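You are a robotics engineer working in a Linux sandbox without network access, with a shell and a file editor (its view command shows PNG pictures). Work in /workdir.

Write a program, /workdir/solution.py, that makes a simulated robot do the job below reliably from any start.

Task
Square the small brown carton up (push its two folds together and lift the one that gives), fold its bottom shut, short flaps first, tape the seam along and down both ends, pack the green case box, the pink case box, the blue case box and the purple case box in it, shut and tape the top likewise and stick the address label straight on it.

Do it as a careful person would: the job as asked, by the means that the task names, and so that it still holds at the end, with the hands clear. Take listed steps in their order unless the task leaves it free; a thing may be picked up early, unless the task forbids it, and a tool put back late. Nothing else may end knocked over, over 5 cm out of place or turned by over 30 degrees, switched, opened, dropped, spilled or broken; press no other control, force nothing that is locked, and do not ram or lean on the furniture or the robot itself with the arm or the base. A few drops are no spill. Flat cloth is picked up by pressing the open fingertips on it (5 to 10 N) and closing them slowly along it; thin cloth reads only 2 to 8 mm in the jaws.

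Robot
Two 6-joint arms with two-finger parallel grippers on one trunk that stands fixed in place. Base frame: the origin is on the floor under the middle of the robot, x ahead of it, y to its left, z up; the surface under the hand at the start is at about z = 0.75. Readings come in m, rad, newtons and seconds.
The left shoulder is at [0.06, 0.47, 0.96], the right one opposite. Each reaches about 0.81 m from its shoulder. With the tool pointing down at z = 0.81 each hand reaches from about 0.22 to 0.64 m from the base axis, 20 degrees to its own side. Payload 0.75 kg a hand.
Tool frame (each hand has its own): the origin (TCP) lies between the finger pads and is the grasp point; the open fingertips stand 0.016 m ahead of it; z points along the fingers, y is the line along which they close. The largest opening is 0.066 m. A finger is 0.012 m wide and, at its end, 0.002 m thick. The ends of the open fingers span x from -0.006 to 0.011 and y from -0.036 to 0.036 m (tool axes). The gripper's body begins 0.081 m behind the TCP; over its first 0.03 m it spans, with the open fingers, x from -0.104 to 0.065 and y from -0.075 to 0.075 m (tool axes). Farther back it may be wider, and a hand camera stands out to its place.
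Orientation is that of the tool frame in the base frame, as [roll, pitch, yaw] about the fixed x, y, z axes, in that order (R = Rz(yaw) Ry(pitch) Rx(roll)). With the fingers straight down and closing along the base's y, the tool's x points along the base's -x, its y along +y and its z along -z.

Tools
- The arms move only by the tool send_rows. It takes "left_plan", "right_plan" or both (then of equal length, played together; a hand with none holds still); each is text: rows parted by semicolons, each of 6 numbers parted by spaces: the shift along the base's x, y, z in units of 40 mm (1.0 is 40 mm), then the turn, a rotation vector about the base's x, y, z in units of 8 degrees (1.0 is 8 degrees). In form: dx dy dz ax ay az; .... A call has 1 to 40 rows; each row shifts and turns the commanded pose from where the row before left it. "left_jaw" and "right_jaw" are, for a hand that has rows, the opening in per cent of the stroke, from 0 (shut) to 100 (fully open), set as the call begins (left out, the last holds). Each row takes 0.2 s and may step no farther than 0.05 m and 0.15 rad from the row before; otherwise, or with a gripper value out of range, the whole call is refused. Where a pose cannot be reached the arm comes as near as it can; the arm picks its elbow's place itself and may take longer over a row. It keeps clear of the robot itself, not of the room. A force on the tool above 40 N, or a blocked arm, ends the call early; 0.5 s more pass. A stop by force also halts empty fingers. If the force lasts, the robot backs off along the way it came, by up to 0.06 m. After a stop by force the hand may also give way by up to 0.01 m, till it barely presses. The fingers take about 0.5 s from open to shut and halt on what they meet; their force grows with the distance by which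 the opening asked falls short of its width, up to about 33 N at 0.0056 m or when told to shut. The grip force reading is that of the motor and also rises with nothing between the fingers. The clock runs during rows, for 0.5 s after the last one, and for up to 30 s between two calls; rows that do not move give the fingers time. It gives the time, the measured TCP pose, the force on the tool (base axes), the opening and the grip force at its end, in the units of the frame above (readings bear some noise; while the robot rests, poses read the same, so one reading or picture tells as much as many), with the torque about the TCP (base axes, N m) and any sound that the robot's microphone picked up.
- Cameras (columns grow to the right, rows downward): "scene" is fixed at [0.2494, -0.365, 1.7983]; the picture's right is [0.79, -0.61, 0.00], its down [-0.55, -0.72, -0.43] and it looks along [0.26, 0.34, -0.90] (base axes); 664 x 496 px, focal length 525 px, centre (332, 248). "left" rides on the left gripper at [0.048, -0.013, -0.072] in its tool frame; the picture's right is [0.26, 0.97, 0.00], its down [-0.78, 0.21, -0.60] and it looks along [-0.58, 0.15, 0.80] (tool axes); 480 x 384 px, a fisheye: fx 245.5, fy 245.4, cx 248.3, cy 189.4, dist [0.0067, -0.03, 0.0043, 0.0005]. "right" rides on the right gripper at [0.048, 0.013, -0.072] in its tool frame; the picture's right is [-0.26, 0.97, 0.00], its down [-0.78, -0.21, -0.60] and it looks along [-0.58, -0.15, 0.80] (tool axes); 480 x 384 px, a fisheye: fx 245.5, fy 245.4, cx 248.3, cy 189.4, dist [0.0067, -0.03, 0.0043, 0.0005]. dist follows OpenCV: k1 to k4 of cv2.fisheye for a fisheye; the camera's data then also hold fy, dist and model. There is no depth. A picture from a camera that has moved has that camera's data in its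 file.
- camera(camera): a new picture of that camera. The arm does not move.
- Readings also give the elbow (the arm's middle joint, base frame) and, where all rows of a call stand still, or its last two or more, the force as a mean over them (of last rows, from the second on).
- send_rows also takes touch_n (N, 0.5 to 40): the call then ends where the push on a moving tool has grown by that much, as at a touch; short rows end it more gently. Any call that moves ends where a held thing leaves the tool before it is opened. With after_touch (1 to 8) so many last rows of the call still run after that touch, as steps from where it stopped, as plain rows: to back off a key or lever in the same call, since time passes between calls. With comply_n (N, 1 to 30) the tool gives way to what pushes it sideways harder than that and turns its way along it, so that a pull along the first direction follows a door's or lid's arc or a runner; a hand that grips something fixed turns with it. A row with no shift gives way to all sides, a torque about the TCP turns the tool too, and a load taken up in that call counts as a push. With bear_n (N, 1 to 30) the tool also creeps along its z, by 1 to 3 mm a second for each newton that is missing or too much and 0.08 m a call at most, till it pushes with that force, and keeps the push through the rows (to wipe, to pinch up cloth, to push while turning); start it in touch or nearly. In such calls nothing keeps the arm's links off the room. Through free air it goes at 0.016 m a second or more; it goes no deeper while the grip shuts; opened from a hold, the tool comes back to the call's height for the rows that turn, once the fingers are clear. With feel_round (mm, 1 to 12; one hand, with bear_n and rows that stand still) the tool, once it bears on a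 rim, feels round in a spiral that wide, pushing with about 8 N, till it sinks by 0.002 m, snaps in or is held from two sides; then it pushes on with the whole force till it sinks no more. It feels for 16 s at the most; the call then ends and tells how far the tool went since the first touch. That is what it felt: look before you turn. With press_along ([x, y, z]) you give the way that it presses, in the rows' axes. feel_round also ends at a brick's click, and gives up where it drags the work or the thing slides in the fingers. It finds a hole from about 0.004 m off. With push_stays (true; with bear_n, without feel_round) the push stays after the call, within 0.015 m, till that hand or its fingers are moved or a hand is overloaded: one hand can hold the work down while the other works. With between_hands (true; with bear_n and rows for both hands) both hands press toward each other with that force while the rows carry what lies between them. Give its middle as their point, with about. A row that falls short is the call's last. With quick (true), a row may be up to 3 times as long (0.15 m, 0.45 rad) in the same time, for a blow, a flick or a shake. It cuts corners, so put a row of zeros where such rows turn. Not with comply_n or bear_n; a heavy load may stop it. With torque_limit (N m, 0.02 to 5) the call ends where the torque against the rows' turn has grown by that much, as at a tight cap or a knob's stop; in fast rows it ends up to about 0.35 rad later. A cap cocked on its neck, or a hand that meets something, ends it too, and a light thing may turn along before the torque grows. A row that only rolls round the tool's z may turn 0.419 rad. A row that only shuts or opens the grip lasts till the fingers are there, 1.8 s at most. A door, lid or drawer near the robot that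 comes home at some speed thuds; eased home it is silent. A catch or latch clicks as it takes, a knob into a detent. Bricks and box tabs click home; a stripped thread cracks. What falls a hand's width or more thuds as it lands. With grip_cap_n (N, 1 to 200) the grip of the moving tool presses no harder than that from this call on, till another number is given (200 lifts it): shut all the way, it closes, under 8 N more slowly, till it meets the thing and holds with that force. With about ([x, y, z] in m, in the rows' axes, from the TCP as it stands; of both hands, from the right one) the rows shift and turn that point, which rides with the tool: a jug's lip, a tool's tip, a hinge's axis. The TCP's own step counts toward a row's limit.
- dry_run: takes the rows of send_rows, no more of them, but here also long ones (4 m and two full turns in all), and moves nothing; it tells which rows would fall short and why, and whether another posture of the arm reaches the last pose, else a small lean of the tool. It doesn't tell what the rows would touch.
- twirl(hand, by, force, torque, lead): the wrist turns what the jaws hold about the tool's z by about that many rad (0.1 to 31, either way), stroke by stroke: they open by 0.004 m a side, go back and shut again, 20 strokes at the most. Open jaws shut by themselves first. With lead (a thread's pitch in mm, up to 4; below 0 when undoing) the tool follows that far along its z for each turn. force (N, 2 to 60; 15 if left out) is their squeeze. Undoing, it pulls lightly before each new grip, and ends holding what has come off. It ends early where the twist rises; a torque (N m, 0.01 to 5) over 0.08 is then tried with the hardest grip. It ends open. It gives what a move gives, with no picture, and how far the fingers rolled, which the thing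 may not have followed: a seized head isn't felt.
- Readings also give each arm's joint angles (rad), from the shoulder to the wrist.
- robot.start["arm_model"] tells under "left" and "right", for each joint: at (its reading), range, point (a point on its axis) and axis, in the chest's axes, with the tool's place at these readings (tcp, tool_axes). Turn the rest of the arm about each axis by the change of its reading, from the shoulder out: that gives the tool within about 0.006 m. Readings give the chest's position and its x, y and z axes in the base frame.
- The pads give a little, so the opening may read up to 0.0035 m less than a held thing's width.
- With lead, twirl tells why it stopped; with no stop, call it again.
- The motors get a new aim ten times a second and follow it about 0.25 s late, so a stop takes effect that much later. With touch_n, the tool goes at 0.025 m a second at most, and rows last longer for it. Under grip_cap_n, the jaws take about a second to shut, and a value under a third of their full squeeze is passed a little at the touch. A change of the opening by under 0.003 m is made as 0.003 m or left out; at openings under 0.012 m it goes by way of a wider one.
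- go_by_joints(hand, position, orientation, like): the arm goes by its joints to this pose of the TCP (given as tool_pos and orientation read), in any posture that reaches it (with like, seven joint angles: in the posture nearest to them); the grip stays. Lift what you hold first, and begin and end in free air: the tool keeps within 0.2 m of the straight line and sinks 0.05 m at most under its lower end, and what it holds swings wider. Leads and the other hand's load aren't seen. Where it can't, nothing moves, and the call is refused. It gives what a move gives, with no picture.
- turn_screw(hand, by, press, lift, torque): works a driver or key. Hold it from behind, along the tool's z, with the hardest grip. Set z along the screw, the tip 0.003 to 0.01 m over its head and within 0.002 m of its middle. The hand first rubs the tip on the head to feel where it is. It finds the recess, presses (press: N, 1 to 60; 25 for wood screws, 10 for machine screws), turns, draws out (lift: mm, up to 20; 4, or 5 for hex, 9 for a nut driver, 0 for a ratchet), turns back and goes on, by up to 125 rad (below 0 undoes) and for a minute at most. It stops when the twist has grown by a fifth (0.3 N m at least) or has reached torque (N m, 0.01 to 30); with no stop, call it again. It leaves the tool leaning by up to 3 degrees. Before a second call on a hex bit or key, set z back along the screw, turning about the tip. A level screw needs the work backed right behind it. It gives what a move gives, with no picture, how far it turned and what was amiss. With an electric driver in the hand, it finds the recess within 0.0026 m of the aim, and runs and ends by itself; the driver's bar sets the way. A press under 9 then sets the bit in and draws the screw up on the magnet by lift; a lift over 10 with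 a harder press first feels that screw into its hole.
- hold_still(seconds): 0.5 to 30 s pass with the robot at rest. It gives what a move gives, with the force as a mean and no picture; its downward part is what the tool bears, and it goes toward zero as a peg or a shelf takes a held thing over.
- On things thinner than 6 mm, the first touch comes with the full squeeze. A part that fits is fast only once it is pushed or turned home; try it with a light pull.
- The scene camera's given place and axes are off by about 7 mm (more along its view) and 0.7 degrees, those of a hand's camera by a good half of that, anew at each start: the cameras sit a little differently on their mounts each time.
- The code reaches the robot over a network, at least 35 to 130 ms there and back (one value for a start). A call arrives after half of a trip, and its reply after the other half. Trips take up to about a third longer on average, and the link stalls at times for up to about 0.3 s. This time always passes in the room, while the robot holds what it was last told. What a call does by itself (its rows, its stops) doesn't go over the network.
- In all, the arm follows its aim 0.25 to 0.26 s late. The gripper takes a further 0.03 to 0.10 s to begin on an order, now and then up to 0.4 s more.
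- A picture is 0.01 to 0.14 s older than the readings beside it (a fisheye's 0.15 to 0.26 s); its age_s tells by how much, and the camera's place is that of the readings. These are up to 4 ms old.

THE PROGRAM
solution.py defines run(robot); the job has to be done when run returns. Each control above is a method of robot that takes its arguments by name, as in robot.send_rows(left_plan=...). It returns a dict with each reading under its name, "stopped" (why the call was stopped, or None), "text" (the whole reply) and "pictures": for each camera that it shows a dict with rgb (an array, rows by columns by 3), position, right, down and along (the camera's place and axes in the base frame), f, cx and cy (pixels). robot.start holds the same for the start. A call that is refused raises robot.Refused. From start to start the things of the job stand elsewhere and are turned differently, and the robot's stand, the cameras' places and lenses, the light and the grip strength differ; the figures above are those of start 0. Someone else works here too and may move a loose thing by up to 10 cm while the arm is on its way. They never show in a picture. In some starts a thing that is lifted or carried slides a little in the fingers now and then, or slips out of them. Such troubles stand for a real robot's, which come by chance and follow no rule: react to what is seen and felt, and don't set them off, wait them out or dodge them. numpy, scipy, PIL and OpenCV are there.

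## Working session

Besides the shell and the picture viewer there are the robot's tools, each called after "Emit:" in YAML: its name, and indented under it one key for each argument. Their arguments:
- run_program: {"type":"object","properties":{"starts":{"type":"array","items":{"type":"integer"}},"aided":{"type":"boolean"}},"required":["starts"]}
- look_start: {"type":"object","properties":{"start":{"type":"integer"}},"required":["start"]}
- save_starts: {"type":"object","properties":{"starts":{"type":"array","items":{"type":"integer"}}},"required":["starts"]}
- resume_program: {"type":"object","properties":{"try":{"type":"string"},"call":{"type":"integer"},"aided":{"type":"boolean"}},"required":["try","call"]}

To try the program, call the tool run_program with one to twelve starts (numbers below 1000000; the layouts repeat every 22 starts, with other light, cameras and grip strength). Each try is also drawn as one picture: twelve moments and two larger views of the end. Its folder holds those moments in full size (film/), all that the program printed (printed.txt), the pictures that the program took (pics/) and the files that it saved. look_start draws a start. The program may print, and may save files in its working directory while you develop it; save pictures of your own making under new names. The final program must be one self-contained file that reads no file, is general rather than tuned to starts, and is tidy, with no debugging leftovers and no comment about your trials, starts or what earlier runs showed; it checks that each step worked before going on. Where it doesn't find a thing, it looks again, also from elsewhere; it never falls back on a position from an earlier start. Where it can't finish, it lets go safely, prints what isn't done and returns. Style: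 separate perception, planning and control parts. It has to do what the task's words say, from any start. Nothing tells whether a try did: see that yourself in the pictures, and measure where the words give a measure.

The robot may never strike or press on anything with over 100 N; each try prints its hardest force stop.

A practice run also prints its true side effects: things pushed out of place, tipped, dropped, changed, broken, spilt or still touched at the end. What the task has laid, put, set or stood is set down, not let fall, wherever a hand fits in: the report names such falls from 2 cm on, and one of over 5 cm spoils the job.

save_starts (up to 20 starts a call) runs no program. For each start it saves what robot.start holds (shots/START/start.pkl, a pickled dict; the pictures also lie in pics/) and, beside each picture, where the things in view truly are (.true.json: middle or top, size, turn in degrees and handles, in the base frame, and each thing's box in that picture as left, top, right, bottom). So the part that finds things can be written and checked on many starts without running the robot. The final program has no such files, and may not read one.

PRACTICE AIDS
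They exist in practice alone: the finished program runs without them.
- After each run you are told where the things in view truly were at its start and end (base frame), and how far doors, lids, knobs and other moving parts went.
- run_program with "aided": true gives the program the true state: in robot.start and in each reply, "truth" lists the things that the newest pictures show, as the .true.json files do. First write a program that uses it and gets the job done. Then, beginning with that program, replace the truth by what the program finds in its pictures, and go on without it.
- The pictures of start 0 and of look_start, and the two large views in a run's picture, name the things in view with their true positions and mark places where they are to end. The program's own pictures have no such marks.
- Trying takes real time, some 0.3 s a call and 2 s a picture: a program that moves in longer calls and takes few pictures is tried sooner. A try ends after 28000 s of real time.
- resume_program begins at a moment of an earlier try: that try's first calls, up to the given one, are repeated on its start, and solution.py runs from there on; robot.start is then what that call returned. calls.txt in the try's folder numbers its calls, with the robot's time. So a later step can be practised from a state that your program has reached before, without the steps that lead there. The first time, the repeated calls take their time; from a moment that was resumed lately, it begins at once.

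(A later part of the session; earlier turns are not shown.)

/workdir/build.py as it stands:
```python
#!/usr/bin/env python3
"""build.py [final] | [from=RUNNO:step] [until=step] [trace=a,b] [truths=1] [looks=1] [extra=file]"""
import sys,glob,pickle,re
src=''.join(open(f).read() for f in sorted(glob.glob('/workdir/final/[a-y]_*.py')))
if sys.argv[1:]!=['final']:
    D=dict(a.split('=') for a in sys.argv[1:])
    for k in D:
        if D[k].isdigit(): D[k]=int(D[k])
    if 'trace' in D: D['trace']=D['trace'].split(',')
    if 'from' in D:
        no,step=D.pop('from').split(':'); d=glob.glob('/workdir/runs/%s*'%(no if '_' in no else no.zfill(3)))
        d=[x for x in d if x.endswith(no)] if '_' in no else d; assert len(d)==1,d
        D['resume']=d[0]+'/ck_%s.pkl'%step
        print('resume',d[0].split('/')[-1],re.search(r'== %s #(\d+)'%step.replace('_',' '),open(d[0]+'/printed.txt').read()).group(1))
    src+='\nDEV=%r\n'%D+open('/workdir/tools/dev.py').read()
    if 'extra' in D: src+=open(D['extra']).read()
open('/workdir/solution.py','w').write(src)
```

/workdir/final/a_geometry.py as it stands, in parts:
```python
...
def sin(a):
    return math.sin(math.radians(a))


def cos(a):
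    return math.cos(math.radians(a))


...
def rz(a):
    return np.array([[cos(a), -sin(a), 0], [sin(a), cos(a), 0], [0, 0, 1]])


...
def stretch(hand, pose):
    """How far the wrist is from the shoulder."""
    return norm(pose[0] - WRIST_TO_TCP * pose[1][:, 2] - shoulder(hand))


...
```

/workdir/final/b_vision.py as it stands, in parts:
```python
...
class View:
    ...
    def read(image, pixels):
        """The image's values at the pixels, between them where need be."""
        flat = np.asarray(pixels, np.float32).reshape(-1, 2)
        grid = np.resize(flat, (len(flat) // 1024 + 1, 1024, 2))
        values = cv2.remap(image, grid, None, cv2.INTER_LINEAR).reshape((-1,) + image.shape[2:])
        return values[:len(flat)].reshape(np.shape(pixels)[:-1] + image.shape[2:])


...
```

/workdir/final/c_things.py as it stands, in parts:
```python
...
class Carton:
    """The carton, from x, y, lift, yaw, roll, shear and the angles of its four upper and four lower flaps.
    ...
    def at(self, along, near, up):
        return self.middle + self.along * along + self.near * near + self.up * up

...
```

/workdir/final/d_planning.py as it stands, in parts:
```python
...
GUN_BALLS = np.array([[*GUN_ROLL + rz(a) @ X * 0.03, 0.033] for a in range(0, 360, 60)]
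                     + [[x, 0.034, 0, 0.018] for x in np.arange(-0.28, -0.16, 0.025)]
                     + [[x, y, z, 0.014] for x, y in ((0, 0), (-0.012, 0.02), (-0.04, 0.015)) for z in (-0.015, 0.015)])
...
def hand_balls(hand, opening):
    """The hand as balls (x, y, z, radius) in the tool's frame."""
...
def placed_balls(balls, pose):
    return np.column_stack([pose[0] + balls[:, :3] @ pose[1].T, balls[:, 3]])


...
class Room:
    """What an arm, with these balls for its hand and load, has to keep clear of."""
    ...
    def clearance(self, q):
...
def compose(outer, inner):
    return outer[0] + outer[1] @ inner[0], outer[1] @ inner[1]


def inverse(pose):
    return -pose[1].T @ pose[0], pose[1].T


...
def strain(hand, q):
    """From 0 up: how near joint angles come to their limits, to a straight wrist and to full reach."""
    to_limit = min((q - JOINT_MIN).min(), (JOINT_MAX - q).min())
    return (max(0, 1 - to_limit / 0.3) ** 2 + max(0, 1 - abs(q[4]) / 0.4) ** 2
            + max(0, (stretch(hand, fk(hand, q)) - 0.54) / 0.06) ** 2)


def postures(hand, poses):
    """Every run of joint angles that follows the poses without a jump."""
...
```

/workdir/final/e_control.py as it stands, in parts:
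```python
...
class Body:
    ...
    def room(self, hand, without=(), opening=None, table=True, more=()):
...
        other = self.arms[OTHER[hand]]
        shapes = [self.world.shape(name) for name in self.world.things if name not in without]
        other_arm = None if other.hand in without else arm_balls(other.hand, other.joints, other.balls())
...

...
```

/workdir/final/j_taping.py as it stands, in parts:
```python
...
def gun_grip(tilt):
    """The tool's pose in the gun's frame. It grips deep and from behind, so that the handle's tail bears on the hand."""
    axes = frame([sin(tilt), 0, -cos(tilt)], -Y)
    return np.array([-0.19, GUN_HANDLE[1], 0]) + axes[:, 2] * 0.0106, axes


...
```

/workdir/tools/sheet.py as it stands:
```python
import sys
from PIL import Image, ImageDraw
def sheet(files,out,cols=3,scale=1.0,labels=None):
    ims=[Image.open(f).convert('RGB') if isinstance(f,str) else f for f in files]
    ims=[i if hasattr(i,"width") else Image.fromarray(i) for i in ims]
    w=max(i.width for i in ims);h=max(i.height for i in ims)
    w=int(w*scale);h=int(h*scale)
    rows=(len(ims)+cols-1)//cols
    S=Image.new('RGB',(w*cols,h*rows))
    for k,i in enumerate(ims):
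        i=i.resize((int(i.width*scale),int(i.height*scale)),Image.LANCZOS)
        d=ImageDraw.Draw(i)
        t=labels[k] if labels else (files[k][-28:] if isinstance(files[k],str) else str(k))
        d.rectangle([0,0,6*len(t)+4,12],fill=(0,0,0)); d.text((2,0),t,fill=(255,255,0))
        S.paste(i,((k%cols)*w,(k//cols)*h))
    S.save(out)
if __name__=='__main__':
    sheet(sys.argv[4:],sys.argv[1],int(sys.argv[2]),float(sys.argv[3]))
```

```bash
cd /workdir; cat > /tmp/a.py <<'E'
exec(open('/workdir/tools/F.py').read())
held=inverse(gun_grip(33)); print(held[0])
def gp(c,a,h,sl,yaw=0):
    f=-c.along*cos(sl)-Z*sin(sl); ax=rz(yaw)@np.column_stack([f,np.cross(c.near,f),c.near]); return compose((c.at(a,0,TOP+h),ax),gun_grip(33))
w=END+ROLLER
path=[(-END-.07,.03,68),(-w-.04,-.05,80),(-w,-.05,84),(-w,0,73),(-.1,.012,64),(-.02,.012,54),(.03,.012,46),(.08,.012,36),(.118,.012,26),(END+.007,.009,18),(w,0,11),(w,-.055,8)]
balls=np.vstack([hand_balls('right',.022),placed_balls(GUN_BALLS,held)]); room=Room('right',balls,[])
REACH=.605
for low in (0,):
 for x,y,psi in [(.435,-.16,55),(.435,-.16,65),(.435,-.2,55),(.435,-.2,65),(.435,-.24,55),(.435,-.16,75),(.45,-.2,70),(.435,-.2,45),(.41,-.2,80),(.435,-.12,65)]:
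  o=[]
  for lift in (0,90):
    c=Carton([x,y,0,psi,0,0]+[90]*4+[lift]*4); P=[gp(c,*p) for p in path]
    R=list(postures('right',P)); st=[stretch('right',p) for p in P]
    o.append('A %.3f top %.3f B %.3f '%(max(st[:4]),max(st[4:9]),max(st[9:]))+' '.join('str %.1f cl %.0f q5 %.0f..%.0f'%(max(strain('right',q) for q in r),min(room.clearance(q) for q in r)*1e3,*np.degrees([min(q[4] for q in r),max(q[4] for q in r)])) for r in R[:1]))
  print(x,y,psi,' || '.join(o))
print([np.round(p[0]-.2*p[1][:,2],2) for p in P[::3]+P[-1:]])
E
python3 /tmp/a.py
```

```text
[0.1593 0.034  0.0929]
0.435 -0.16 55 A 0.492 top 0.432 B 0.428 str 0.0 cl -35 q5 20..77 || A 0.449 top 0.397 B 0.433 
0.435 -0.16 65 A 0.520 top 0.443 B 0.357 str 0.1 cl -19 q5 16..75 || A 0.483 top 0.398 B 0.361 str 0.7 cl -19 q5 -78..43
0.435 -0.2 55 A 0.485 top 0.417 B 0.389 str 0.0 cl -35 q5 18..78 || A 0.440 top 0.369 B 0.395 
0.435 -0.2 65 A 0.512 top 0.429 B 0.319 str 0.1 cl -19 q5 15..77 || A 0.476 top 0.384 B 0.323 
0.435 -0.24 55 A 0.480 top 0.405 B 0.350 str 0.0 cl -7 q5 18..80 || A 0.437 top 0.356 B 0.356 str 0.8 cl -16 q5 -81..42
0.435 -0.16 75 A 0.548 top 0.458 B 0.287  || A 0.520 top 0.416 B 0.287 
0.45 -0.2 70 A 0.539 top 0.449 B 0.283  || A 0.509 top 0.405 B 0.283 
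0.435 -0.2 45 A 0.459 top 0.443 B 0.458 str 0.0 cl -11 q5 22..81 || A 0.412 top 0.423 B 0.464 
0.41 -0.2 80 A 0.535 top 0.437 B 0.225  || A 0.506 top 0.392 B 0.224 
0.435 -0.12 65 A 0.530 top 0.459 B 0.394 str 0.1 cl -30 q5 18..73 || A 0.493 top 0.417 B 0.399 
[array([ 0.47, -0.31,  1.17]), array([ 0.44, -0.3 ,  1.15]), array([ 0.18, -0.18,  1.1 ]), array([ 0.01, -0.1 ,  0.99]), array([-0.01, -0.09,  0.88])]
```

```bash
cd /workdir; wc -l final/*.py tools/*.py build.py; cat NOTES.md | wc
```

```text
   149 final/a_geometry.py
   339 final/b_vision.py
   271 final/c_things.py
   211 final/d_planning.py
   225 final/e_control.py
    83 final/f_looking.py
   246 final/g_boxes.py
   235 final/h_erecting.py
   129 final/i_folding.py
   143 final/j_taping.py
    44 final/y_job.py
    35 tools/F.py
    42 tools/T.py
    24 tools/calfit.py
    26 tools/calmodel.py
     7 tools/crop.py
   107 tools/dev.py
     8 tools/ed.py
    20 tools/geo.py
    30 tools/jfit.py
    11 tools/jfit2.py
    12 tools/jfit3.py
    41 tools/mock.py
    17 tools/mock2.py
    60 tools/mock_hooks.py
    11 tools/pics.py
    25 tools/restfit.py
    18 tools/sheet.py
    21 tools/sweep.py
    24 tools/t_cal.py
    15 tools/t_dims.py
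    21 tools/t_dims2.py
    11 tools/t_find.py
    16 tools/tab.py
    17 build.py
  2694 total
     60    1941   11121
```

```bash
cd /workdir; cat final/a_geometry.py final/d_planning.py
```

```text
"""Squares up a flat carton, tapes its bottom, packs four boxes, tapes its top and labels it.

Parts: geometry and the arm's model; perception (edge models fitted to pictures);
planning (hand poses and free ways); control (moves, presses); the steps of the job.
Lengths are in metres, angles in degrees unless they are joint angles or rotation vectors.
"""
import copy
import functools
import heapq
import itertools
import math

import cv2
import numpy as np
from scipy.linalg import block_diag
from scipy.spatial.distance import cdist
from scipy.spatial.transform import Rotation

# ======================================================================================
# Geometry
# ======================================================================================

X, Y, Z = np.eye(3)
TABLE = 0.75
HANDS = ('left', 'right')
SIDE = {'left': 1, 'right': -1}
OTHER = {'left': 'right', 'right': 'left'}


class Trouble(Exception):
    """A step could not be done."""


def sin(a):
    return math.sin(math.radians(a))


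def cos(a):
    return math.cos(math.radians(a))


def norm(v):
    return float(np.linalg.norm(v))


def unit(v):
    return np.asarray(v, float) / norm(v)


def level(v):
    return unit([v[0], v[1], 0.0])


def heading(v):
    return math.degrees(math.atan2(v[1], v[0]))


def wrap(a, period=360.0):
    return (a + period / 2) % period - period / 2


def rx(a):
    return np.array([[1, 0, 0], [0, cos(a), -sin(a)], [0, sin(a), cos(a)]])


def ry(a):
    return np.array([[cos(a), 0, sin(a)], [0, 1, 0], [-sin(a), 0, cos(a)]])


def rz(a):
    return np.array([[cos(a), -sin(a), 0], [sin(a), cos(a), 0], [0, 0, 1]])


def turn(vector):
    return cv2.Rodrigues(np.asarray(vector, float))[0]


def rotvec(R):
    return Rotation.from_matrix(R).as_rotvec()


def frame(z, y):
    """Axes with the given z, and y as near to the given one as can be."""
    z = unit(z)
    y = unit(y - z * np.dot(y, z))
    return np.column_stack([np.cross(y, z), y, z])


# ---- The arms: six joints each, the last three meeting in the wrist ---------------------

UPPER_ARM = np.array([0.06, 0.0, 0.30])
FOREARM = 0.30
WRIST_TO_TCP = 0.20
LINK_TO_TOOL = np.array([[0, 0, 1], [0, 1, 0], [-1, 0, 0.0]])
JOINT_MIN = np.array([-3.054, -1.815, 0.035, -3.054, -1.832, -3.054])
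JOINT_MAX = np.array([3.054, 1.221, 3.106, 3.054, 2.199, 3.054])


def shoulder(hand):
    return np.array([0.06, 0.47 * SIDE[hand], 0.96])


def chain(hand, q):
    """The tool's pose, and a point on each joint's axis with that axis."""
    way = -SIDE[hand]
    a = np.degrees(q)
    R1 = rz(way * a[0])
    elbow = shoulder(hand) + R1 @ ry(a[1]) @ UPPER_ARM
    R3 = R1 @ ry(a[1] + a[2] - 90)
    wrist = elbow + R3[:, 0] * FOREARM
    R4 = R3 @ rx(way * a[3])
    R6 = R4 @ ry(a[4]) @ rx(way * a[5])
    points = np.array([shoulder(hand), shoulder(hand), elbow, wrist, wrist, wrist])
    axes = np.array([way * Z, R1[:, 1], R1[:, 1], way * R3[:, 0], R4[:, 1], way * R6[:, 0]])
    return (wrist + R6[:, 0] * WRIST_TO_TCP, R6 @ LINK_TO_TOOL), points, axes


def fk(hand, q):
    return chain(hand, q)[0]


def stretch(hand, pose):
    """How far the wrist is from the shoulder."""
    return norm(pose[0] - WRIST_TO_TCP * pose[1][:, 2] - shoulder(hand))


def ik(hand, pose):
    """All joint angles within range that give the pose, elbow up."""
    p, R = pose
    way = -SIDE[hand]
    w = p - WRIST_TO_TCP * R[:, 2] - shoulder(hand)
    out, far, upper = math.hypot(w[0], w[1]), norm(w), norm(UPPER_ARM)
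    if not 0.05 < far < upper + FOREARM:
        return []
    rise = math.atan2(w[2], out) + math.acos((upper ** 2 + far ** 2 - FOREARM ** 2) / (2 * upper * far))
    q2 = math.pi / 2 - rise - math.atan2(UPPER_ARM[0], UPPER_ARM[2])
    dip = math.atan2(upper * math.sin(rise) - w[2], out - upper * math.cos(rise))
    M = (rz(heading(w)) @ ry(math.degrees(dip))).T @ R @ LINK_TO_TOOL.T
    found = []
    for g in (1, -1):
        q = np.array([way * math.radians(heading(w)), q2, dip + math.pi / 2 - q2,
                      way * math.atan2(g * M[1, 0], -g * M[2, 0]),
                      g * math.acos(np.clip(M[0, 0], -1, 1)),
                      way * math.atan2(g * M[0, 1], g * M[0, 2])])
        if (q >= JOINT_MIN).all() and (q <= JOINT_MAX).all():
            found.append(q)
    return found


# ======================================================================================
# Planning: hand poses, and ways that keep clear of the room
# ======================================================================================

TIP = 0.016
WIDE = 0.066
REACH = 0.588
FURNITURE = Shape.joined([Shape.block((0.02, 0, 0.73), (0.30, 1.6, 0.20)), Shape.block((0.90, -0.2, 0.88), (0.24, 1.0, 0.27)),
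                          Shape.block((0.4, -1.0, 1.2), (1.2, 0.1, 1.0)), Shape.block((-0.1, 0, 1.3), (0.2, 0.2, 1.0))])
GUN_BALLS = np.array([[*GUN_ROLL + rz(a) @ X * 0.03, 0.033] for a in range(0, 360, 60)]
                     + [[x, 0.034, 0, 0.018] for x in np.arange(-0.28, -0.16, 0.025)]
                     + [[x, y, z, 0.014] for x, y in ((0, 0), (-0.012, 0.02), (-0.04, 0.015)) for z in (-0.015, 0.015)])
BOX_BALLS = np.array([[x, y, 0, 0.022] for x in (-0.033, 0, 0.033) for y in (-0.011, 0.011)])


class NoRoom(Trouble):
    """No way was found for a move."""


def hand_balls(hand, opening):
    """The hand as balls (x, y, z, radius) in the tool's frame."""
    balls = [(x, y, -0.085, 0.016) for x in (-0.01, 0.01) for y in np.linspace(-0.06, 0.06, 7)]
    balls += [(0, 0, z, 0.036) for z in (-0.125, -0.16, -0.20)]
    balls += [(0.047, -0.013 * SIDE[hand], -0.083, 0.019), (-0.05, 0, -0.118, 0.02)]
    balls += [(-0.085, y, -0.122, 0.026) for y in (-0.008, 0.008)]
    for back in (0.002, 0.011, 0.022, 0.035, 0.050, 0.068):
        radius = 0.001 + 0.19 * back
        balls += [(x * (0.006 + 0.285 * back - radius), y * (opening / 2 + radius), TIP - back, radius)
                  for x in (-1, 1) for y in (-1, 1)]
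    return np.array(balls)


def hand_gap(hand, pose, shape, opening):
    """How near the hand, but for the ends of its fingers, comes to a shape."""
    balls = hand_balls(hand, opening)
    balls = placed_balls(balls[balls[:, 2] < -0.01], pose)
    return (shape.distance(balls[:, :3]) - balls[:, 3]).min()


def placed_balls(balls, pose):
    return np.column_stack([pose[0] + balls[:, :3] @ pose[1].T, balls[:, 3]])


def arm_balls(hand, q, balls):
    """The hand's balls at these joint angles, and seven more along the forearm and the upper arm."""
    pose, points, _ = chain(hand, q)
    base, elbow, wrist = points[1:4]
    links = [[*elbow + (wrist - elbow) * share, 0.032] for share in (0.82, 0.62, 0.42, 0.2)]
    links += [[*base + (elbow - base) * share, 0.05] for share in (1.0, 0.7, 0.4)]
    return np.vstack([placed_balls(balls, pose), links])


def gaps(balls, others):
    """How far each ball is from the nearest of the others."""
    return (cdist(balls[:, :3], others[:, :3]) - others[:, 3]).min(1) - balls[:, 3]


class Room:
    """What an arm, with these balls for its hand and load, has to keep clear of."""

    def __init__(self, hand, balls, shapes, other_arm=None, table=True):
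        self.hand, self.balls, self.other_arm, self.table = hand, balls, other_arm, table
        self.shape = Shape.joined([FURNITURE, *shapes])

    def clearance(self, q):
        balls = arm_balls(self.hand, q, self.balls)
        least = (self.shape.distance(balls[:, :3]) - balls[:, 3]).min()
        outer = balls[:len(self.balls)][np.hypot(self.balls[:, 0], self.balls[:, 1]) > 0.045]
        least = min(least, gaps(outer, balls[-7:]).min() + 0.015)
        if self.table:
            least = min(least, (balls[:, 2] - balls[:, 3]).min() - TABLE)
        if self.other_arm is not None:
            least = min(least, gaps(balls, self.other_arm).min() - 0.008)
        return least


def clear_options(hand, make, options, shapes, opening, least=0.004):
    """Those options at whose poses the hand keeps clear of the shapes, one for each pose; tight ones cost more."""
    kept = []
    for cost, *arguments in options:
        gap = min(hand_gap(hand, pose[:2], shape, opening) for pose, shape in zip(make(*arguments), shapes) if shape)
        if gap >= least:
            kept.append((cost + max(0, 1 - gap / 0.012), *arguments))
    return kept


def with_tip(tip, axes, across=0.0):
    """The pose that has its fingertip there; `across` picks a point off the middle, along the tool's y."""
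    return np.array(tip) - axes @ [0, across, TIP], axes


def tip_of(pose):
    return pose[0] + pose[1][:, 2] * TIP


def shifted(pose, by):
    return (pose[0] + by, *pose[1:])


def compose(outer, inner):
    return outer[0] + outer[1] @ inner[0], outer[1] @ inner[1]


def inverse(pose):
    return -pose[1].T @ pose[0], pose[1].T


def pointing(way, pitch, roll=0):
    """Axes of a hand that points along a level direction, pitched down; unrolled, its jaws close level."""
    return frame(way * cos(pitch) - Z * sin(pitch), np.cross(Z, way)) @ rz(roll)


def between(a, b, share):
    return a[0] + (b[0] - a[0]) * share, turn(rotvec(b[1] @ a[1].T) * share) @ a[1]


def nearest(hand, pose, q):
    """The joint angles for a pose that lie nearest to q, or None."""
    return min(ik(hand, pose[:2]), key=lambda found: np.abs(found - q).sum(), default=None)


def strain(hand, q):
    """From 0 up: how near joint angles come to their limits, to a straight wrist and to full reach."""
    to_limit = min((q - JOINT_MIN).min(), (JOINT_MAX - q).min())
    return (max(0, 1 - to_limit / 0.3) ** 2 + max(0, 1 - abs(q[4]) / 0.4) ** 2
            + max(0, (stretch(hand, fk(hand, q)) - 0.54) / 0.06) ** 2)


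def postures(hand, poses):
    """Every run of joint angles that follows the poses without a jump."""
    dense = [poses[0][:2]]
    for a, b in zip(poses, poses[1:]):
        count = math.ceil(max(norm(b[0] - a[0]) / 0.04, norm(rotvec(b[1] @ a[1].T)) / 0.25, 1e-3))
        dense += [between(a, b, (k + 1) / count) for k in range(count)]
    for first in ik(hand, dense[0]):
        run = [first]
        for pose in dense[1:]:
            q = nearest(hand, pose, run[-1])
            if q is None or np.abs(q - run[-1]).max() > 0.9 or stretch(hand, pose) > REACH:
                break
            run.append(q)
        else:
            yield run


def choose(room, make, options, now, least=0.004, roomy=0.02):
    """Each option is a cost and the arguments from which `make` makes poses. Gives the arguments of the
    best one that the arm can follow in the clear, the joint angles with which it begins, and its whole cost."""
    hand = room.hand
    runs = [(cost + 2 * max(strain(hand, q) for q in run) + 0.06 * np.abs(run[0] - now).sum(), run, arguments)
            for cost, *arguments in options for run in postures(hand, make(*arguments))]
    best, result = np.inf, None
    for cost, run, arguments in sorted(runs, key=lambda r: r[0]):
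        if cost >= best:
            break
        clearance = min(room.clearance(q) for q in run)
        cost += 2 * max(0, 1 - (clearance - least) / roomy) ** 2
        if clearance >= least and cost < best:
            best, result = cost, (arguments, run[0], cost)
    if result is None:
        raise NoRoom(f'the {hand} hand has no room for the next move')
    return result


def free_way(room, start, goal, margin=0.025):
    """Joint angles to pass on the way from start to goal. Near either end less than the margin will do."""
    hand, rng = room.hand, np.random.default_rng(0)
    ends = [(fk(hand, q), min(margin, room.clearance(q))) for q in (start, goal)]

    def clear(a, b):
        count = math.ceil(max((np.abs(b - a) * [6, 6, 5, 2, 2, 1.5]).max() / 0.2, 1))
        for q in np.linspace(a, b, count + 1)[rng.permutation(count + 1)]:
            at = fk(hand, q)[0]
            if room.clearance(q) < min([margin] + [c + 0.2 * norm(at - pose[0]) for pose, c in ends]) - 0.002:
                return False
        return True

    stops = [start, goal]
    for (pose, _), q in zip(ends, (start, goal)):
        for back, up in ((0, 0.07), (0.06, 0), (0.05, 0.14), (0.12, 0.04)):
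            stops.append(nearest(hand, shifted(pose, Z * up - pose[1][:, 2] * back), q))
    stops = [q for q in stops if q is not None]
    for extra in (0, 25, 60):
        for _ in range(extra):
            q = start + (goal - start) * rng.random() + rng.normal(size=6) * [0.35, 0.35, 0.35, 0.3, 0.4, 0.3]
            q = np.clip(q - [0, 0.25, 0.1, 0, 0, 0], JOINT_MIN + 0.1, JOINT_MAX - 0.1)
            if room.clearance(q) > margin and stretch(hand, fk(hand, q)) < 0.58:
                stops.append(q)
        length = cdist(stops, stops, 'minkowski', w=[4, 4, 3, 1, 1, 0.4])
        queue, done = [(length[0, 1], 0.0, (0,))], set()
        while queue:
            _, gone, way = heapq.heappop(queue)
            if way[-1] in done or (len(way) > 1 and not clear(stops[way[-2]], stops[way[-1]])):
                continue
            if way[-1] == 1:
                return [stops[i] for i in way[1:]]
            done.add(way[-1])
            for i in set(range(len(stops))) - done:
                further = gone + length[way[-1], i] + 0.1
                heapq.heappush(queue, (further + length[i, 1], further, way + (i,)))
    raise NoRoom(f'the {hand} arm finds no free way')


def looking(hand, target, distance, bearing, elevation, roll=0):
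    """The pose from which the hand's camera sees the target clear of the fingers, from that bearing."""
    sight = unit([-0.33, 0.09 * SIDE[hand], 0.94])
    towards = pointing(-rz(bearing) @ X, elevation, roll)
    axes = towards @ frame(sight, Y).T
    return target - towards[:, 2] * distance - axes @ [0.048, -0.013 * SIDE[hand], -0.072], axes
```

```bash
cd /workdir; cat final/c_things.py final/e_control.py
```

```text
# ---- The things of the job; the numbers of each begin with x, y, height and yaw ----------

CARD = 0.0035
HALF_LENGTH, HALF_WIDTH = 0.120, 0.085
LONG_RIM, SHORT_RIM = 0.0505, 0.047
FLAP = 0.085
LEFT, NEAR, RIGHT, FAR = range(4)
CARTON_NUMBERS = {'place': [0, 1], 'lift': 2, 'yaw': 3, 'roll': 4, 'shear': 5, 'upper': [6, 7, 8, 9],
                  'short': [6, 8], 'long': [7, 9], 'lower': [10, 11, 12, 13]}
BOX = np.array([0.100, 0.054, 0.038])
COLOURS = ('green', 'pink', 'blue', 'purple')
LABEL = np.array([0.114, 0.076])
LABEL_ON_FEEDER = np.array([-0.026, 0.0, 0.0752])


class Carton:
    """The carton, from x, y, lift, yaw, roll, shear and the angles of its four upper and four lower flaps.

    At roll 0 it stands on an end, its long way along the yawed y axis. At roll -90 it lies on a long wall with
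    the 'upper' flaps toward the robot. Shear is 0 when it is square and -88 when it is flat. A flap is at 0 in
    line with its wall and at 90 when shut. The lowest point is `lift` above the table."""

    def __init__(self, numbers):
        self.numbers = np.array(numbers, float)
        x, y, lift, self.yaw, self.roll, self.shear = self.numbers[:6]
        self.upper, self.lower = self.numbers[6:10], self.numbers[10:]
        self.along, self.near, self.up = (rz(self.yaw) @ ry(self.roll) @ np.column_stack([Y, -X, Z])).T
        side, end = self.along, self.near * cos(self.shear) - self.along * sin(self.shear)
        end_out = self.along * cos(self.shear) + self.near * sin(self.shear)
        walls = np.array([side * HALF_LENGTH, end * HALF_WIDTH, -side * HALF_LENGTH, -end * HALF_WIDTH])
        out, halves = np.array([end_out, self.near, -end_out, -self.near]), np.roll(walls, -1, 0)
        rims = np.array([[SHORT_RIM], [LONG_RIM]] * 2) * self.up
        panels = [np.stack([walls - halves - rims + out * CARD / 2, 2 * halves, 2 * rims], 1)]
        halves = halves * (1 - 0.003 / np.linalg.norm(halves, axis=1, keepdims=True))
        for way, angles in ((1, self.upper), (-1, self.lower)):
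            c, s = np.cos(np.radians(angles))[:, None], np.sin(np.radians(angles))[:, None]
            corner = walls - halves + way * rims + (out * c + way * self.up * s) * CARD / 2
            panels.append(np.stack([corner, 2 * halves, FLAP * (way * self.up * c - out * s)], 1))
        shape = Shape(np.concatenate(panels), ['card'] * 12, [CARD] * 12)
        heights = shape.panels[:, :, 2]
        lowest = (heights[:, 0] + np.minimum(heights[:, 1:], 0).sum(1) - np.abs(shape.normals[:, 2]) * CARD / 2).min()
        self.middle = np.array([x, y, TABLE + lift - lowest])
        self.shape = shape.placed(self.middle, np.eye(3))
        self.hinges, self.out = self.middle + walls + rims, out

    def at(self, along, near, up):
        return self.middle + self.along * along + self.near * near + self.up * up

    def on_flap(self, flap, angle, radius, gap=0.0):
        """The point over the middle of an upper flap's outer face, were it at that angle, and the face's normal."""
        normal = self.out[flap] * cos(angle) + self.up * sin(angle)
        return self.hinges[flap] + radius * (self.up * cos(angle) - self.out[flap] * sin(angle)) + (CARD + gap) * normal, normal

    def but(self, **changes):
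        """The same carton with some of its numbers changed."""
        numbers = self.numbers.copy()
        for name, value in changes.items():
            numbers[CARTON_NUMBERS[name]] = value
        return Carton(numbers)


def carton_doubt(**doubts):
    doubt = np.zeros(14)
    for name, value in doubts.items():
        doubt[CARTON_NUMBERS[name]] = value
    return doubt


def carton_shape(numbers):
    return Carton(numbers).shape


def rigid_pose(numbers):
    """The pose of a rigid thing, from x, y, z, yaw, pitch and roll."""
    return np.array(numbers[:3]), rz(numbers[3]) @ ry(numbers[4]) @ rx(numbers[5])


def rigid_numbers(pose):
    return np.r_[pose[0], Rotation.from_matrix(pose[1]).as_euler('ZYX', degrees=True)]


def rigid(shape):
    return lambda numbers: shape.placed(*rigid_pose(numbers))


# The tape gun's frame has its origin in the roller; the handle lies along -x, and the tape runs under -y.
GUN_ROLL = np.array([-0.105, 0.0595, 0.0])
GUN_HANDLE = np.array([-0.230, 0.034, 0.0])
GUN_HEIGHT = TABLE + 0.029
GUN = Shape.joined([Shape.drum(GUN_ROLL, 0.054, 0.048, 'tape', 18), Shape.drum(GUN_ROLL, 0.038, 0.050, 'red'),
                    Shape.block(GUN_HANDLE, (0.127, 0.019, 0.029), 'red'), Shape.drum((0, 0, 0), 0.0115, 0.052, 'dark', 8)])
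FEEDER = Shape.joined([Shape.block((0.0045, 0, 0.0368), (0.107, 0.118, 0.0736), 'slate'),
                       Shape([(LABEL_ON_FEEDER - [*LABEL / 2, 0], LABEL[0] * X, LABEL[1] * Y)], ['white'], [0])])
SHAPES = {'gun': GUN, 'feeder': FEEDER, **{colour: Shape.block((0, 0, 0), BOX, colour) for colour in COLOURS}}
BUILD = {'carton': carton_shape, **{name: rigid(shape) for name, shape in SHAPES.items()}}


def fit_held(view, name, pose, pivot, doubt, turns):
    """The pose of a held thing as the hand's own camera shows it, or None. It may have shifted and turned about
    the pivot as far as `doubt` tells (both in its own frame); the search starts from each of the turns."""
    def moved(numbers):
        axes = turn(np.radians(numbers[3:]))
        return pose[0] + pose[1] @ (pivot + numbers[:3] - axes @ pivot), pose[1] @ axes

    models = {name: (lambda numbers: SHAPES[name].placed(*moved(numbers)), np.zeros(6), np.arange(6))}
    covariance = np.diag(np.r_[PICTURE_DOUBT['left'] / 3, doubt] ** 2)
    fits = [Fit(view, models, np.zeros(12), covariance, (26, 18, 12, 8, 5, 4), np.r_[np.zeros(9), start]) for start in turns]
    best = max(fits, key=lambda fit: fit.match(name) * fit.agreed[name])
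    return moved(best.numbers(name)) if best.agreed[name] >= 12 and best.match(name) > 0.35 else None


# ---- What is known -----------------------------------------------------------------------

JOINT_DOUBT = np.radians([1.2, 0.7, 0.9, 3.0, 2.0, 3.0])
JOINT_DRIFT = math.radians(0.05)
MOUNT_DOUBT = np.r_[np.radians([0.45] * 3), [0.004] * 3]
SCENE_DOUBT = np.r_[np.radians([0.7] * 3), [0.009] * 3]
PICTURE_DOUBT = {'left': np.r_[np.radians([0.3] * 3), [0.0015] * 3], 'scene': np.r_[np.radians([0.03] * 3), [0.0005] * 3]}
PICTURE_DOUBT['right'] = PICTURE_DOUBT['left']


class World:
    """One estimate, as a Kalman filter, of the joints' offsets, the cameras' mounts and the things' numbers."""

    def __init__(self):
        self.mean, self.covariance = np.zeros(0), np.zeros((0, 0))
        self.slots, self.things, self.whites = {}, {}, {}
        self._add('scene', np.zeros(6), SCENE_DOUBT)
        for hand in HANDS:
            self._add(hand, np.zeros(12), np.r_[JOINT_DOUBT, MOUNT_DOUBT])

    def _add(self, name, values, doubt):
        self.slots[name] = len(self.mean) + np.arange(len(values))
        self.mean = np.r_[self.mean, values]
        self.covariance = block_diag(self.covariance, np.diag(np.square(doubt)))

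    def forget(self, name):
        if self.things.pop(name, None):
            kept = np.delete(np.arange(len(self.mean)), self.slots.pop(name))
            self.mean, self.covariance = self.mean[kept], self.covariance[np.ix_(kept, kept)]
            self.slots = {other: np.searchsorted(kept, slot) for other, slot in self.slots.items()}

    def expect(self, name, numbers, doubt):
        """Sets a thing's numbers anew, each with how far it may be off (0: not at all)."""
        self.forget(name)
        free = np.flatnonzero(doubt)
        self.things[name] = (np.array(numbers, float), free)
        self._add(name, np.array(numbers, float)[free], np.array(doubt, float)[free])

    def __contains__(self, name):
        return name in self.things

    def __getitem__(self, name):
        numbers, free = self.things[name]
        numbers = numbers.copy()
        numbers[free] = self.mean[self.slots[name]]
        return numbers

    def doubt(self, name):
        numbers, free = self.things[name]
        doubt = np.zeros(len(numbers))
        doubt[free] = np.sqrt(np.diag(self.covariance)[self.slots[name]])
        return doubt

    def shape(self, name):
        return BUILD[name](self[name])

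    def offsets(self, hand):
        """What has to be added to an arm's joint readings."""
        return self.mean[self.slots[hand][:6]]

    def unsure(self, hand):
        """The greatest doubt, in degrees, that is left about an arm's offsets."""
        return math.degrees(math.sqrt(np.diag(self.covariance)[self.slots[hand][:6]].max()))

    def view(self, camera, picture, joints=None):
        """The picture at the camera's estimated pose. Its `lever` tells how that pose hangs on the estimate."""
        u, _, vt = np.linalg.svd(np.column_stack([picture['right'], picture['down'], picture['along']]))
        place, axes, own = np.array(picture['position'], float), u @ vt, self.mean[self.slots[camera]]
        if camera == 'scene':
            place, axes, lever = place + own[3:], turn(own[:3]) @ axes, np.eye(6)
        else:
            read_at, read_axes = fk(camera, joints)
            (at, tool), points, joint_axes = chain(camera, joints + own[:6])
            place = at + tool @ (read_axes.T @ (place - read_at) + own[9:])
            axes = tool @ turn(own[6:9]) @ read_axes.T @ axes
            lever = np.hstack([np.vstack([joint_axes.T, np.cross(joint_axes, place - points).T]), block_diag(tool, tool)])
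        view = View(picture, (place, axes), self.whites.get(camera))
        view.camera, view.lever = camera, lever
        self.whites[camera] = view.white
        return view

    def _fit(self, view, names, reaches=None, start=None):
        """A fit of those things to the view; also how its unknowns hang on the estimate, and their covariance."""
        link = np.zeros((6, len(self.mean)))
        link[:, self.slots[view.camera]] = view.lever
        slots = np.concatenate([self.slots[name] for name in names])
        link = np.vstack([link, np.eye(len(self.mean))[slots]])
        covariance = link @ self.covariance @ link.T
        covariance[:6, :6] += np.diag(PICTURE_DOUBT[view.camera] ** 2)
        if reaches is None:
            unsure = view.focal[0] * math.sqrt(np.trace(covariance[:3, :3]))
            reaches = ((24, 16) if unsure > 6 else ()) + (12, 8, 5, 3, 3)
        mean = np.r_[np.zeros(6), self.mean[slots]]
        models = {name: (BUILD[name], self[name], self.things[name][1]) for name in names}
        state = np.concatenate([view.fix] + [(start or {}).get(n, self[n])[self.things[n][1]] for n in names])
        return Fit(view, models, mean, covariance, reaches, state), link, covariance

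    def _slid(self, view, name):
        """The thing's numbers, with its place and yaw searched for as widely as they are in doubt."""
        numbers, doubt, shape = self[name], self.doubt(name), self.shape(name)
        if doubt[:2].max() > 0.007:
            middle = np.r_[numbers[:2], shape.panels[:, 0, 2].mean()]
            numbers[[0, 1, 3]] += slide_to_fit(view, shape, middle, 2.5 * doubt[:2].max(), min(90, 2.5 * doubt[3]))
        return numbers

    def learn(self, view):
        """Takes in a view. Gives for each thing True (seen), False (not where it should be) or None (hidden)."""
        verdict, names = {}, list(self.things)
        if view.camera in HANDS:
            self.covariance[self.slots[view.camera][:6], self.slots[view.camera][:6]] += JOINT_DRIFT ** 2
        start = {name: self._slid(view, name) for name in names}
        while names:
            fit, link, before = self._fit(view, names, start=start)
            doubtful = [name for name in names if fit.match(name) < 0.5 and fit.shown[name]]
            if not doubtful:
                verdict.update({name: fit.agreed[name] >= 14 or None for name in names})
                gain = self.covariance @ link.T @ np.linalg.inv(before)
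                self.mean = self.mean + gain @ (fit.state - fit.mean)
                self.covariance = self.covariance - gain @ (before - fit.covariance) @ gain.T
                view.fix = fit.state[:6].copy()
                break
            if max(fit.agreed[name] * (name not in doubtful) for name in names) < 40:
                doubtful = [min(doubtful, key=fit.match)]
            verdict.update({name: False if fit.shown[name] >= 20 else None for name in doubtful})
            names = [name for name in names if name not in doubtful]
        return verdict

    def best_guess(self, view, name, guesses, doubt):
        """Fits each guess at a thing's numbers to the view; gives the best numbers, or None if none will do."""
        trial, best, numbers = copy.deepcopy(self), 0.0, None
        for guess in guesses:
            trial.expect(name, guess, doubt)
            fit = trial._fit(view, [name], (10, 6, 4, 3), {name: trial._slid(view, name)})[0]
            score = fit.match(name) ** 3 * fit.agreed[name]
            if score > best and fit.match(name) > 0.65 and fit.agreed[name] >= 20:
                best, numbers = score, fit.numbers(name)
        return numbers

    def find(self, view, name):
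        """Looks all over a view for a thing as it lies at the start. Tells whether it was found."""
        if name == 'carton':
            doubt = carton_doubt(place=0.04, yaw=14)
            guesses = [[*at[:2], 0, 0, -90, -88] + [0] * 8 for at in patches(view, 'card', TABLE, 0.20, 1)]
        elif name == 'gun':
            doubt = [0.007, 0.007, 0, 10, 0, 0]
            guesses = [[*(at - rz(yaw) @ GUN_ROLL)[:2], GUN_HEIGHT, yaw, 0, 0] for yaw in range(0, 360, 20)
                       for at in patches(view, 'tape', TABLE + 0.05, 0.08, 1, 'red')]
        elif name == 'feeder':
            doubt = [0.018, 0.018, 0, 10, 0, 0]
            guesses = [[*at[:2], TABLE, yaw, 0, 0] for at in patches(view, 'slate', TABLE + 0.07, 0.10, 5, 'white')
                       for yaw in (-20, 20)]
        else:
            doubt = [0.016, 0.016, 0, 40, 0, 0]
            guesses = [[*at[:2], TABLE + BOX[2] / 2, 0, 0, 0] for at in patches(view, name, TABLE + 0.035, 0.06, 3, 'white')]
        numbers = self.best_guess(view, name, guesses, doubt)
        if numbers is not None:
            self.expect(name, numbers, doubt)
        return numbers is not None


# ======================================================================================
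# Control: soft joints with sag and friction, and the cameras
# ======================================================================================

ROW_TIME = 0.2
STIFFNESS = np.array([170, 200, 350, 70, 300, 20.0])
SAG = np.array([0, 3.9, 1.5, 15, 7, 0]) * 1e-3
PLAY = np.array([2.2, 10, 6.8, 2.2, 4, 2.2]) * 1e-3
PLAY_UNDER_LOAD = np.array([0, 1.25, 0, 0, 0, 0]) * 1e-3


class Halt(Trouble):
    """The robot ended a move early."""


class Arm:
    """One arm: its true joint angles as wanted and as read, and the pose that the robot aims at."""

    def __init__(self, hand, world):
        self.hand, self.world = hand, world
        self.reading = self.goal = self.aim = self.anchor = None
        self.push, self.side = np.zeros(3), np.ones(6)
        self.opening = self.gap = WIDE
        self.load = None

    @property
    def joints(self):
        return self.reading + self.world.offsets(self.hand)

    @property
    def pose(self):
        return fk(self.hand, self.joints)

    @property
    def wanted(self):
        return fk(self.hand, self.goal)

    def balls(self, opening=None):
        balls = hand_balls(self.hand, self.gap if opening is None else opening)
        return balls if self.load is None else np.vstack([balls, placed_balls(self.load.balls, self.load.pose)])

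    def rest_here(self):
        """After a stop the robot aims at the pose that it reads."""
        self.goal = self.anchor = self.joints
        self.aim, self.push = fk(self.hand, self.reading), np.zeros(3)

    def aim_for(self, q, push):
        """The pose to command so that the arm gets to q and pushes with that force there."""
        (at, axes), points, joint_axes = chain(self.hand, q)

        def torque(place, force):
            return (np.cross(joint_axes, place - points) * force).sum(1)

        elbow, wrist = points[2:4]
        weight = (torque(0.3 * points[1] + 0.7 * elbow, -7.8 * Z) * (np.arange(6) < 2)
                  + torque((elbow + wrist) / 2, -7.4 * Z) * (np.arange(6) < 3)
                  + torque(wrist + axes @ [-0.008, 0, 0.085], -7.4 * Z))
        if self.load is None:
            target = q + torque(at + axes[:, 2] * TIP, push) / STIFFNESS
        else:
            target = q + (torque(at + axes @ self.load.pose[0], push)
                          + torque(at + axes @ self.load.middle, self.load.weight * Z)) / STIFFNESS
        moved = (target - self.anchor) * self.side
        self.side = np.where(moved < -0.0015, -self.side, self.side)
        self.anchor = np.where((moved > 0) | (moved < -0.0015), target, self.anchor)
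        lead = self.side * (PLAY + PLAY_UNDER_LOAD * np.abs(weight)) - SAG * weight
        return fk(self.hand, target + lead - self.world.offsets(self.hand))

    def leg(self, step, speed, spin):
        """For a step, given as joint angles or as (place, axes[, push]): its count of rows, and its points."""
        start, pose, pushed = self.goal, self.wanted, self.push
        straight = isinstance(step, tuple)
        end = step[:2] if straight else fk(self.hand, step)
        push = np.array(step[2], float) if straight and len(step) > 2 else np.zeros(3)
        far, angle = norm(end[0] - pose[0]), norm(rotvec(end[1] @ pose[1].T))
        if not straight:
            change = np.abs(step - start)
            far, angle = max(far, change[:3].max() * 0.4), max(angle, change.max())

        def point(share):
            q = nearest(self.hand, between(pose, end, share), self.goal) if straight else start + (step - start) * share
            if q is None or np.abs(q - self.goal).max() > 1.0:
                raise Trouble(f'the {self.hand} arm cannot follow its way')
            self.goal, self.push = q, pushed + (push - pushed) * share
            return self.aim_for(q, self.push)

        time = max(far / speed, math.degrees(angle) / spin, norm(push - pushed) / 25)
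        return max(1, math.ceil(time / ROW_TIME - 1e-6)), point


class Load:
    """A held thing: its pose in the tool's frame, the balls that wrap it, and its weight."""

    def __init__(self, name, pose, balls, weight):
        self.name, self.pose, self.balls, self.weight = name, pose, balls, weight

    @property
    def middle(self):
        return self.pose[0] + self.pose[1] @ self.balls[:, :3].mean(0)


class Body:
    """Both arms and the cameras."""

    def __init__(self, robot, world):
        self.robot, self.world = robot, world
        self.arms = {hand: Arm(hand, world) for hand in HANDS}
        self.heard, self.adrift = '', set(HANDS)
        self._read(robot.start)
        for arm in self.arms.values():
            arm.rest_here()

    def _read(self, reply):
        for hand, arm in self.arms.items():
            arm.reading = np.delete(np.array(reply[f'{hand}_joint angles'], float), 2)
            arm.gap = reply[f'{hand}_finger_gap']
        self.heard += str(reply.get('heard') or '')

    def _send(self, aims, openings, options):
        """Sends each hand through its list of commanded poses."""
        rows, last = {hand: [] for hand in aims}, {hand: self.arms[hand].aim for hand in aims}
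        for poses in zip(*aims.values()):
            steps = {hand: np.r_[(p - last[hand][0]) / 0.04, rotvec(R @ last[hand][1].T) / math.radians(8)]
                     for hand, (p, R) in zip(aims, poses)}
            parts = math.ceil(max(max(norm(s[:3]) / 1.2, norm(s[3:]) / 1.04, 1e-3) for s in steps.values()))
            for hand, pose in zip(aims, poses):
                rows[hand] += [' '.join(f'{v:.5f}' for v in steps[hand] / parts)] * parts
                last[hand] = pose
        for hand, opening in openings.items():
            self.arms[hand].opening = opening
            options = {**options, f'{hand}_jaw': min(100.0, 100 * opening / WIDE)}
        for first in range(0, max(map(len, rows.values())), 40):
            reply = self.robot.send_rows(**{f'{h}_plan': '; '.join(r[first:first + 40]) for h, r in rows.items()}, **options)
            self._read(reply)
            if reply['stopped']:
                for hand in aims:
                    self.arms[hand].rest_here()
                    self.adrift.add(hand)
                raise Halt(reply['stopped'])
        for hand in aims:
            self.arms[hand].aim = last[hand]

    def move(self, speed=0.06, spin=30, jaws=None, rest=0, grip=None, **ways):
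        """Takes the hands through their steps together. `jaws` are openings; `rest` is a time at the end."""
        ways = {hand: way if isinstance(way, list) else [way] for hand, way in ways.items()}
        arms = [self.arms[hand] for hand in HANDS if hand in ways or hand in (jaws or {})]
        before = [(arm.goal, arm.push, arm.side, arm.anchor) for arm in arms]
        aims = {arm.hand: [] for arm in arms}
        try:
            for k in range(max(map(len, ways.values()), default=0)):
                legs = {hand: self.arms[hand].leg(way[k], speed, spin) for hand, way in ways.items() if k < len(way)}
                count = max(rows for rows, _ in legs.values())
                for arm, share in itertools.product(arms, np.arange(1, count + 1) / count):
                    aims[arm.hand].append(legs[arm.hand][1](share) if arm.hand in legs else (aims[arm.hand] or [arm.aim])[-1])
        except Trouble:
            for arm, state in zip(arms, before):
                arm.goal, arm.push, arm.side, arm.anchor = state
            raise
        for arm in arms:
            aims[arm.hand] += (aims[arm.hand] or [arm.aim])[-1:] * max(round(rest / ROW_TIME), not ways)
        self._send(aims, jaws or {}, {} if grip is None else {'grip_cap_n': grip})

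    def settle(self, *hands, within=0.0015, tries=3):
        """In free air: takes out what the hands are still off their wanted poses."""
        for _ in range(tries):
            aims = {}
            for arm in (self.arms[hand] for hand in hands):
                (at, axes), (want_at, want_axes) = arm.pose, arm.wanted
                if norm(tip_of(arm.pose) - tip_of(arm.wanted)) > within or norm(rotvec(axes @ want_axes.T)) > 0.015:
                    short = arm.goal - arm.joints
                    arm.side = np.where(np.abs(short) > 0.003, np.sign(short), arm.side)
                    arm.aim = (arm.aim[0] + 0.8 * (at - want_at), arm.aim[1] @ turn(0.8 * rotvec(want_axes.T @ axes)))
                    aims[arm.hand] = [arm.aim_for(arm.goal, arm.push)]
            if not aims:
                return
            self._send(aims, {}, {})

    def room(self, hand, without=(), opening=None, table=True, more=()):
        """The room as the hand finds it now, but for the named things or the other arm, and with more shapes."""
        other = self.arms[OTHER[hand]]
        shapes = [self.world.shape(name) for name in self.world.things if name not in without]
        other_arm = None if other.hand in without else arm_balls(other.hand, other.joints, other.balls())
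        return Room(hand, self.arms[hand].balls(opening), shapes + list(more), other_arm, table)

    def _rejoin(self, hand):
        """Has the robot take up the arm's present pose as its aim, so that the aim is known again."""
        arm = self.arms[hand]
        place, axes = arm.aim
        try:
            reply = self.robot.go_by_joints(hand=hand, position=place.tolist(), like=np.insert(arm.reading, 2, 0).tolist(),
                                            orientation=Rotation.from_matrix(axes).as_euler('xyz').tolist())
        except self.robot.Refused:
            return
        self._read(reply)
        if reply['stopped']:
            arm.rest_here()
        else:
            self.adrift.discard(hand)

    def travel(self, hand, goal, opening=None, speed=0.16, spin=36):
        """Takes a hand through free air to those joint angles."""
        arm = self.arms[hand]
        room = self.room(hand, opening=max(arm.gap, opening or 0))
        way = free_way(room, arm.goal, goal)
        if hand in self.adrift and room.clearance(arm.joints) > 0.03:
            self._rejoin(hand)
        self.move(speed, spin, None if opening is None else {hand: opening}, **{hand: way})
        if np.abs(arm.joints - goal).max() > 0.25:
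            arm.rest_here()
            raise Trouble(f'the {hand} arm did not get where it was sent')

    def approach(self, hand, make, options, opening=None, least=0.004, **room):
        """Chooses among the options and goes to the first pose of the best. Gives that option's arguments."""
        arguments, q, _ = choose(self.room(hand, opening=opening, **room), make, options, self.arms[hand].goal, least)
        self.travel(hand, q, opening)
        return arguments

    def wait(self, seconds):
        self._read(self.robot.hold_still(seconds=seconds))

    def view(self, camera):
        picture = self.robot.camera(camera=camera)['pictures'][camera]
        return self.world.view(camera, picture, self.arms[camera].reading if camera in HANDS else None)
```

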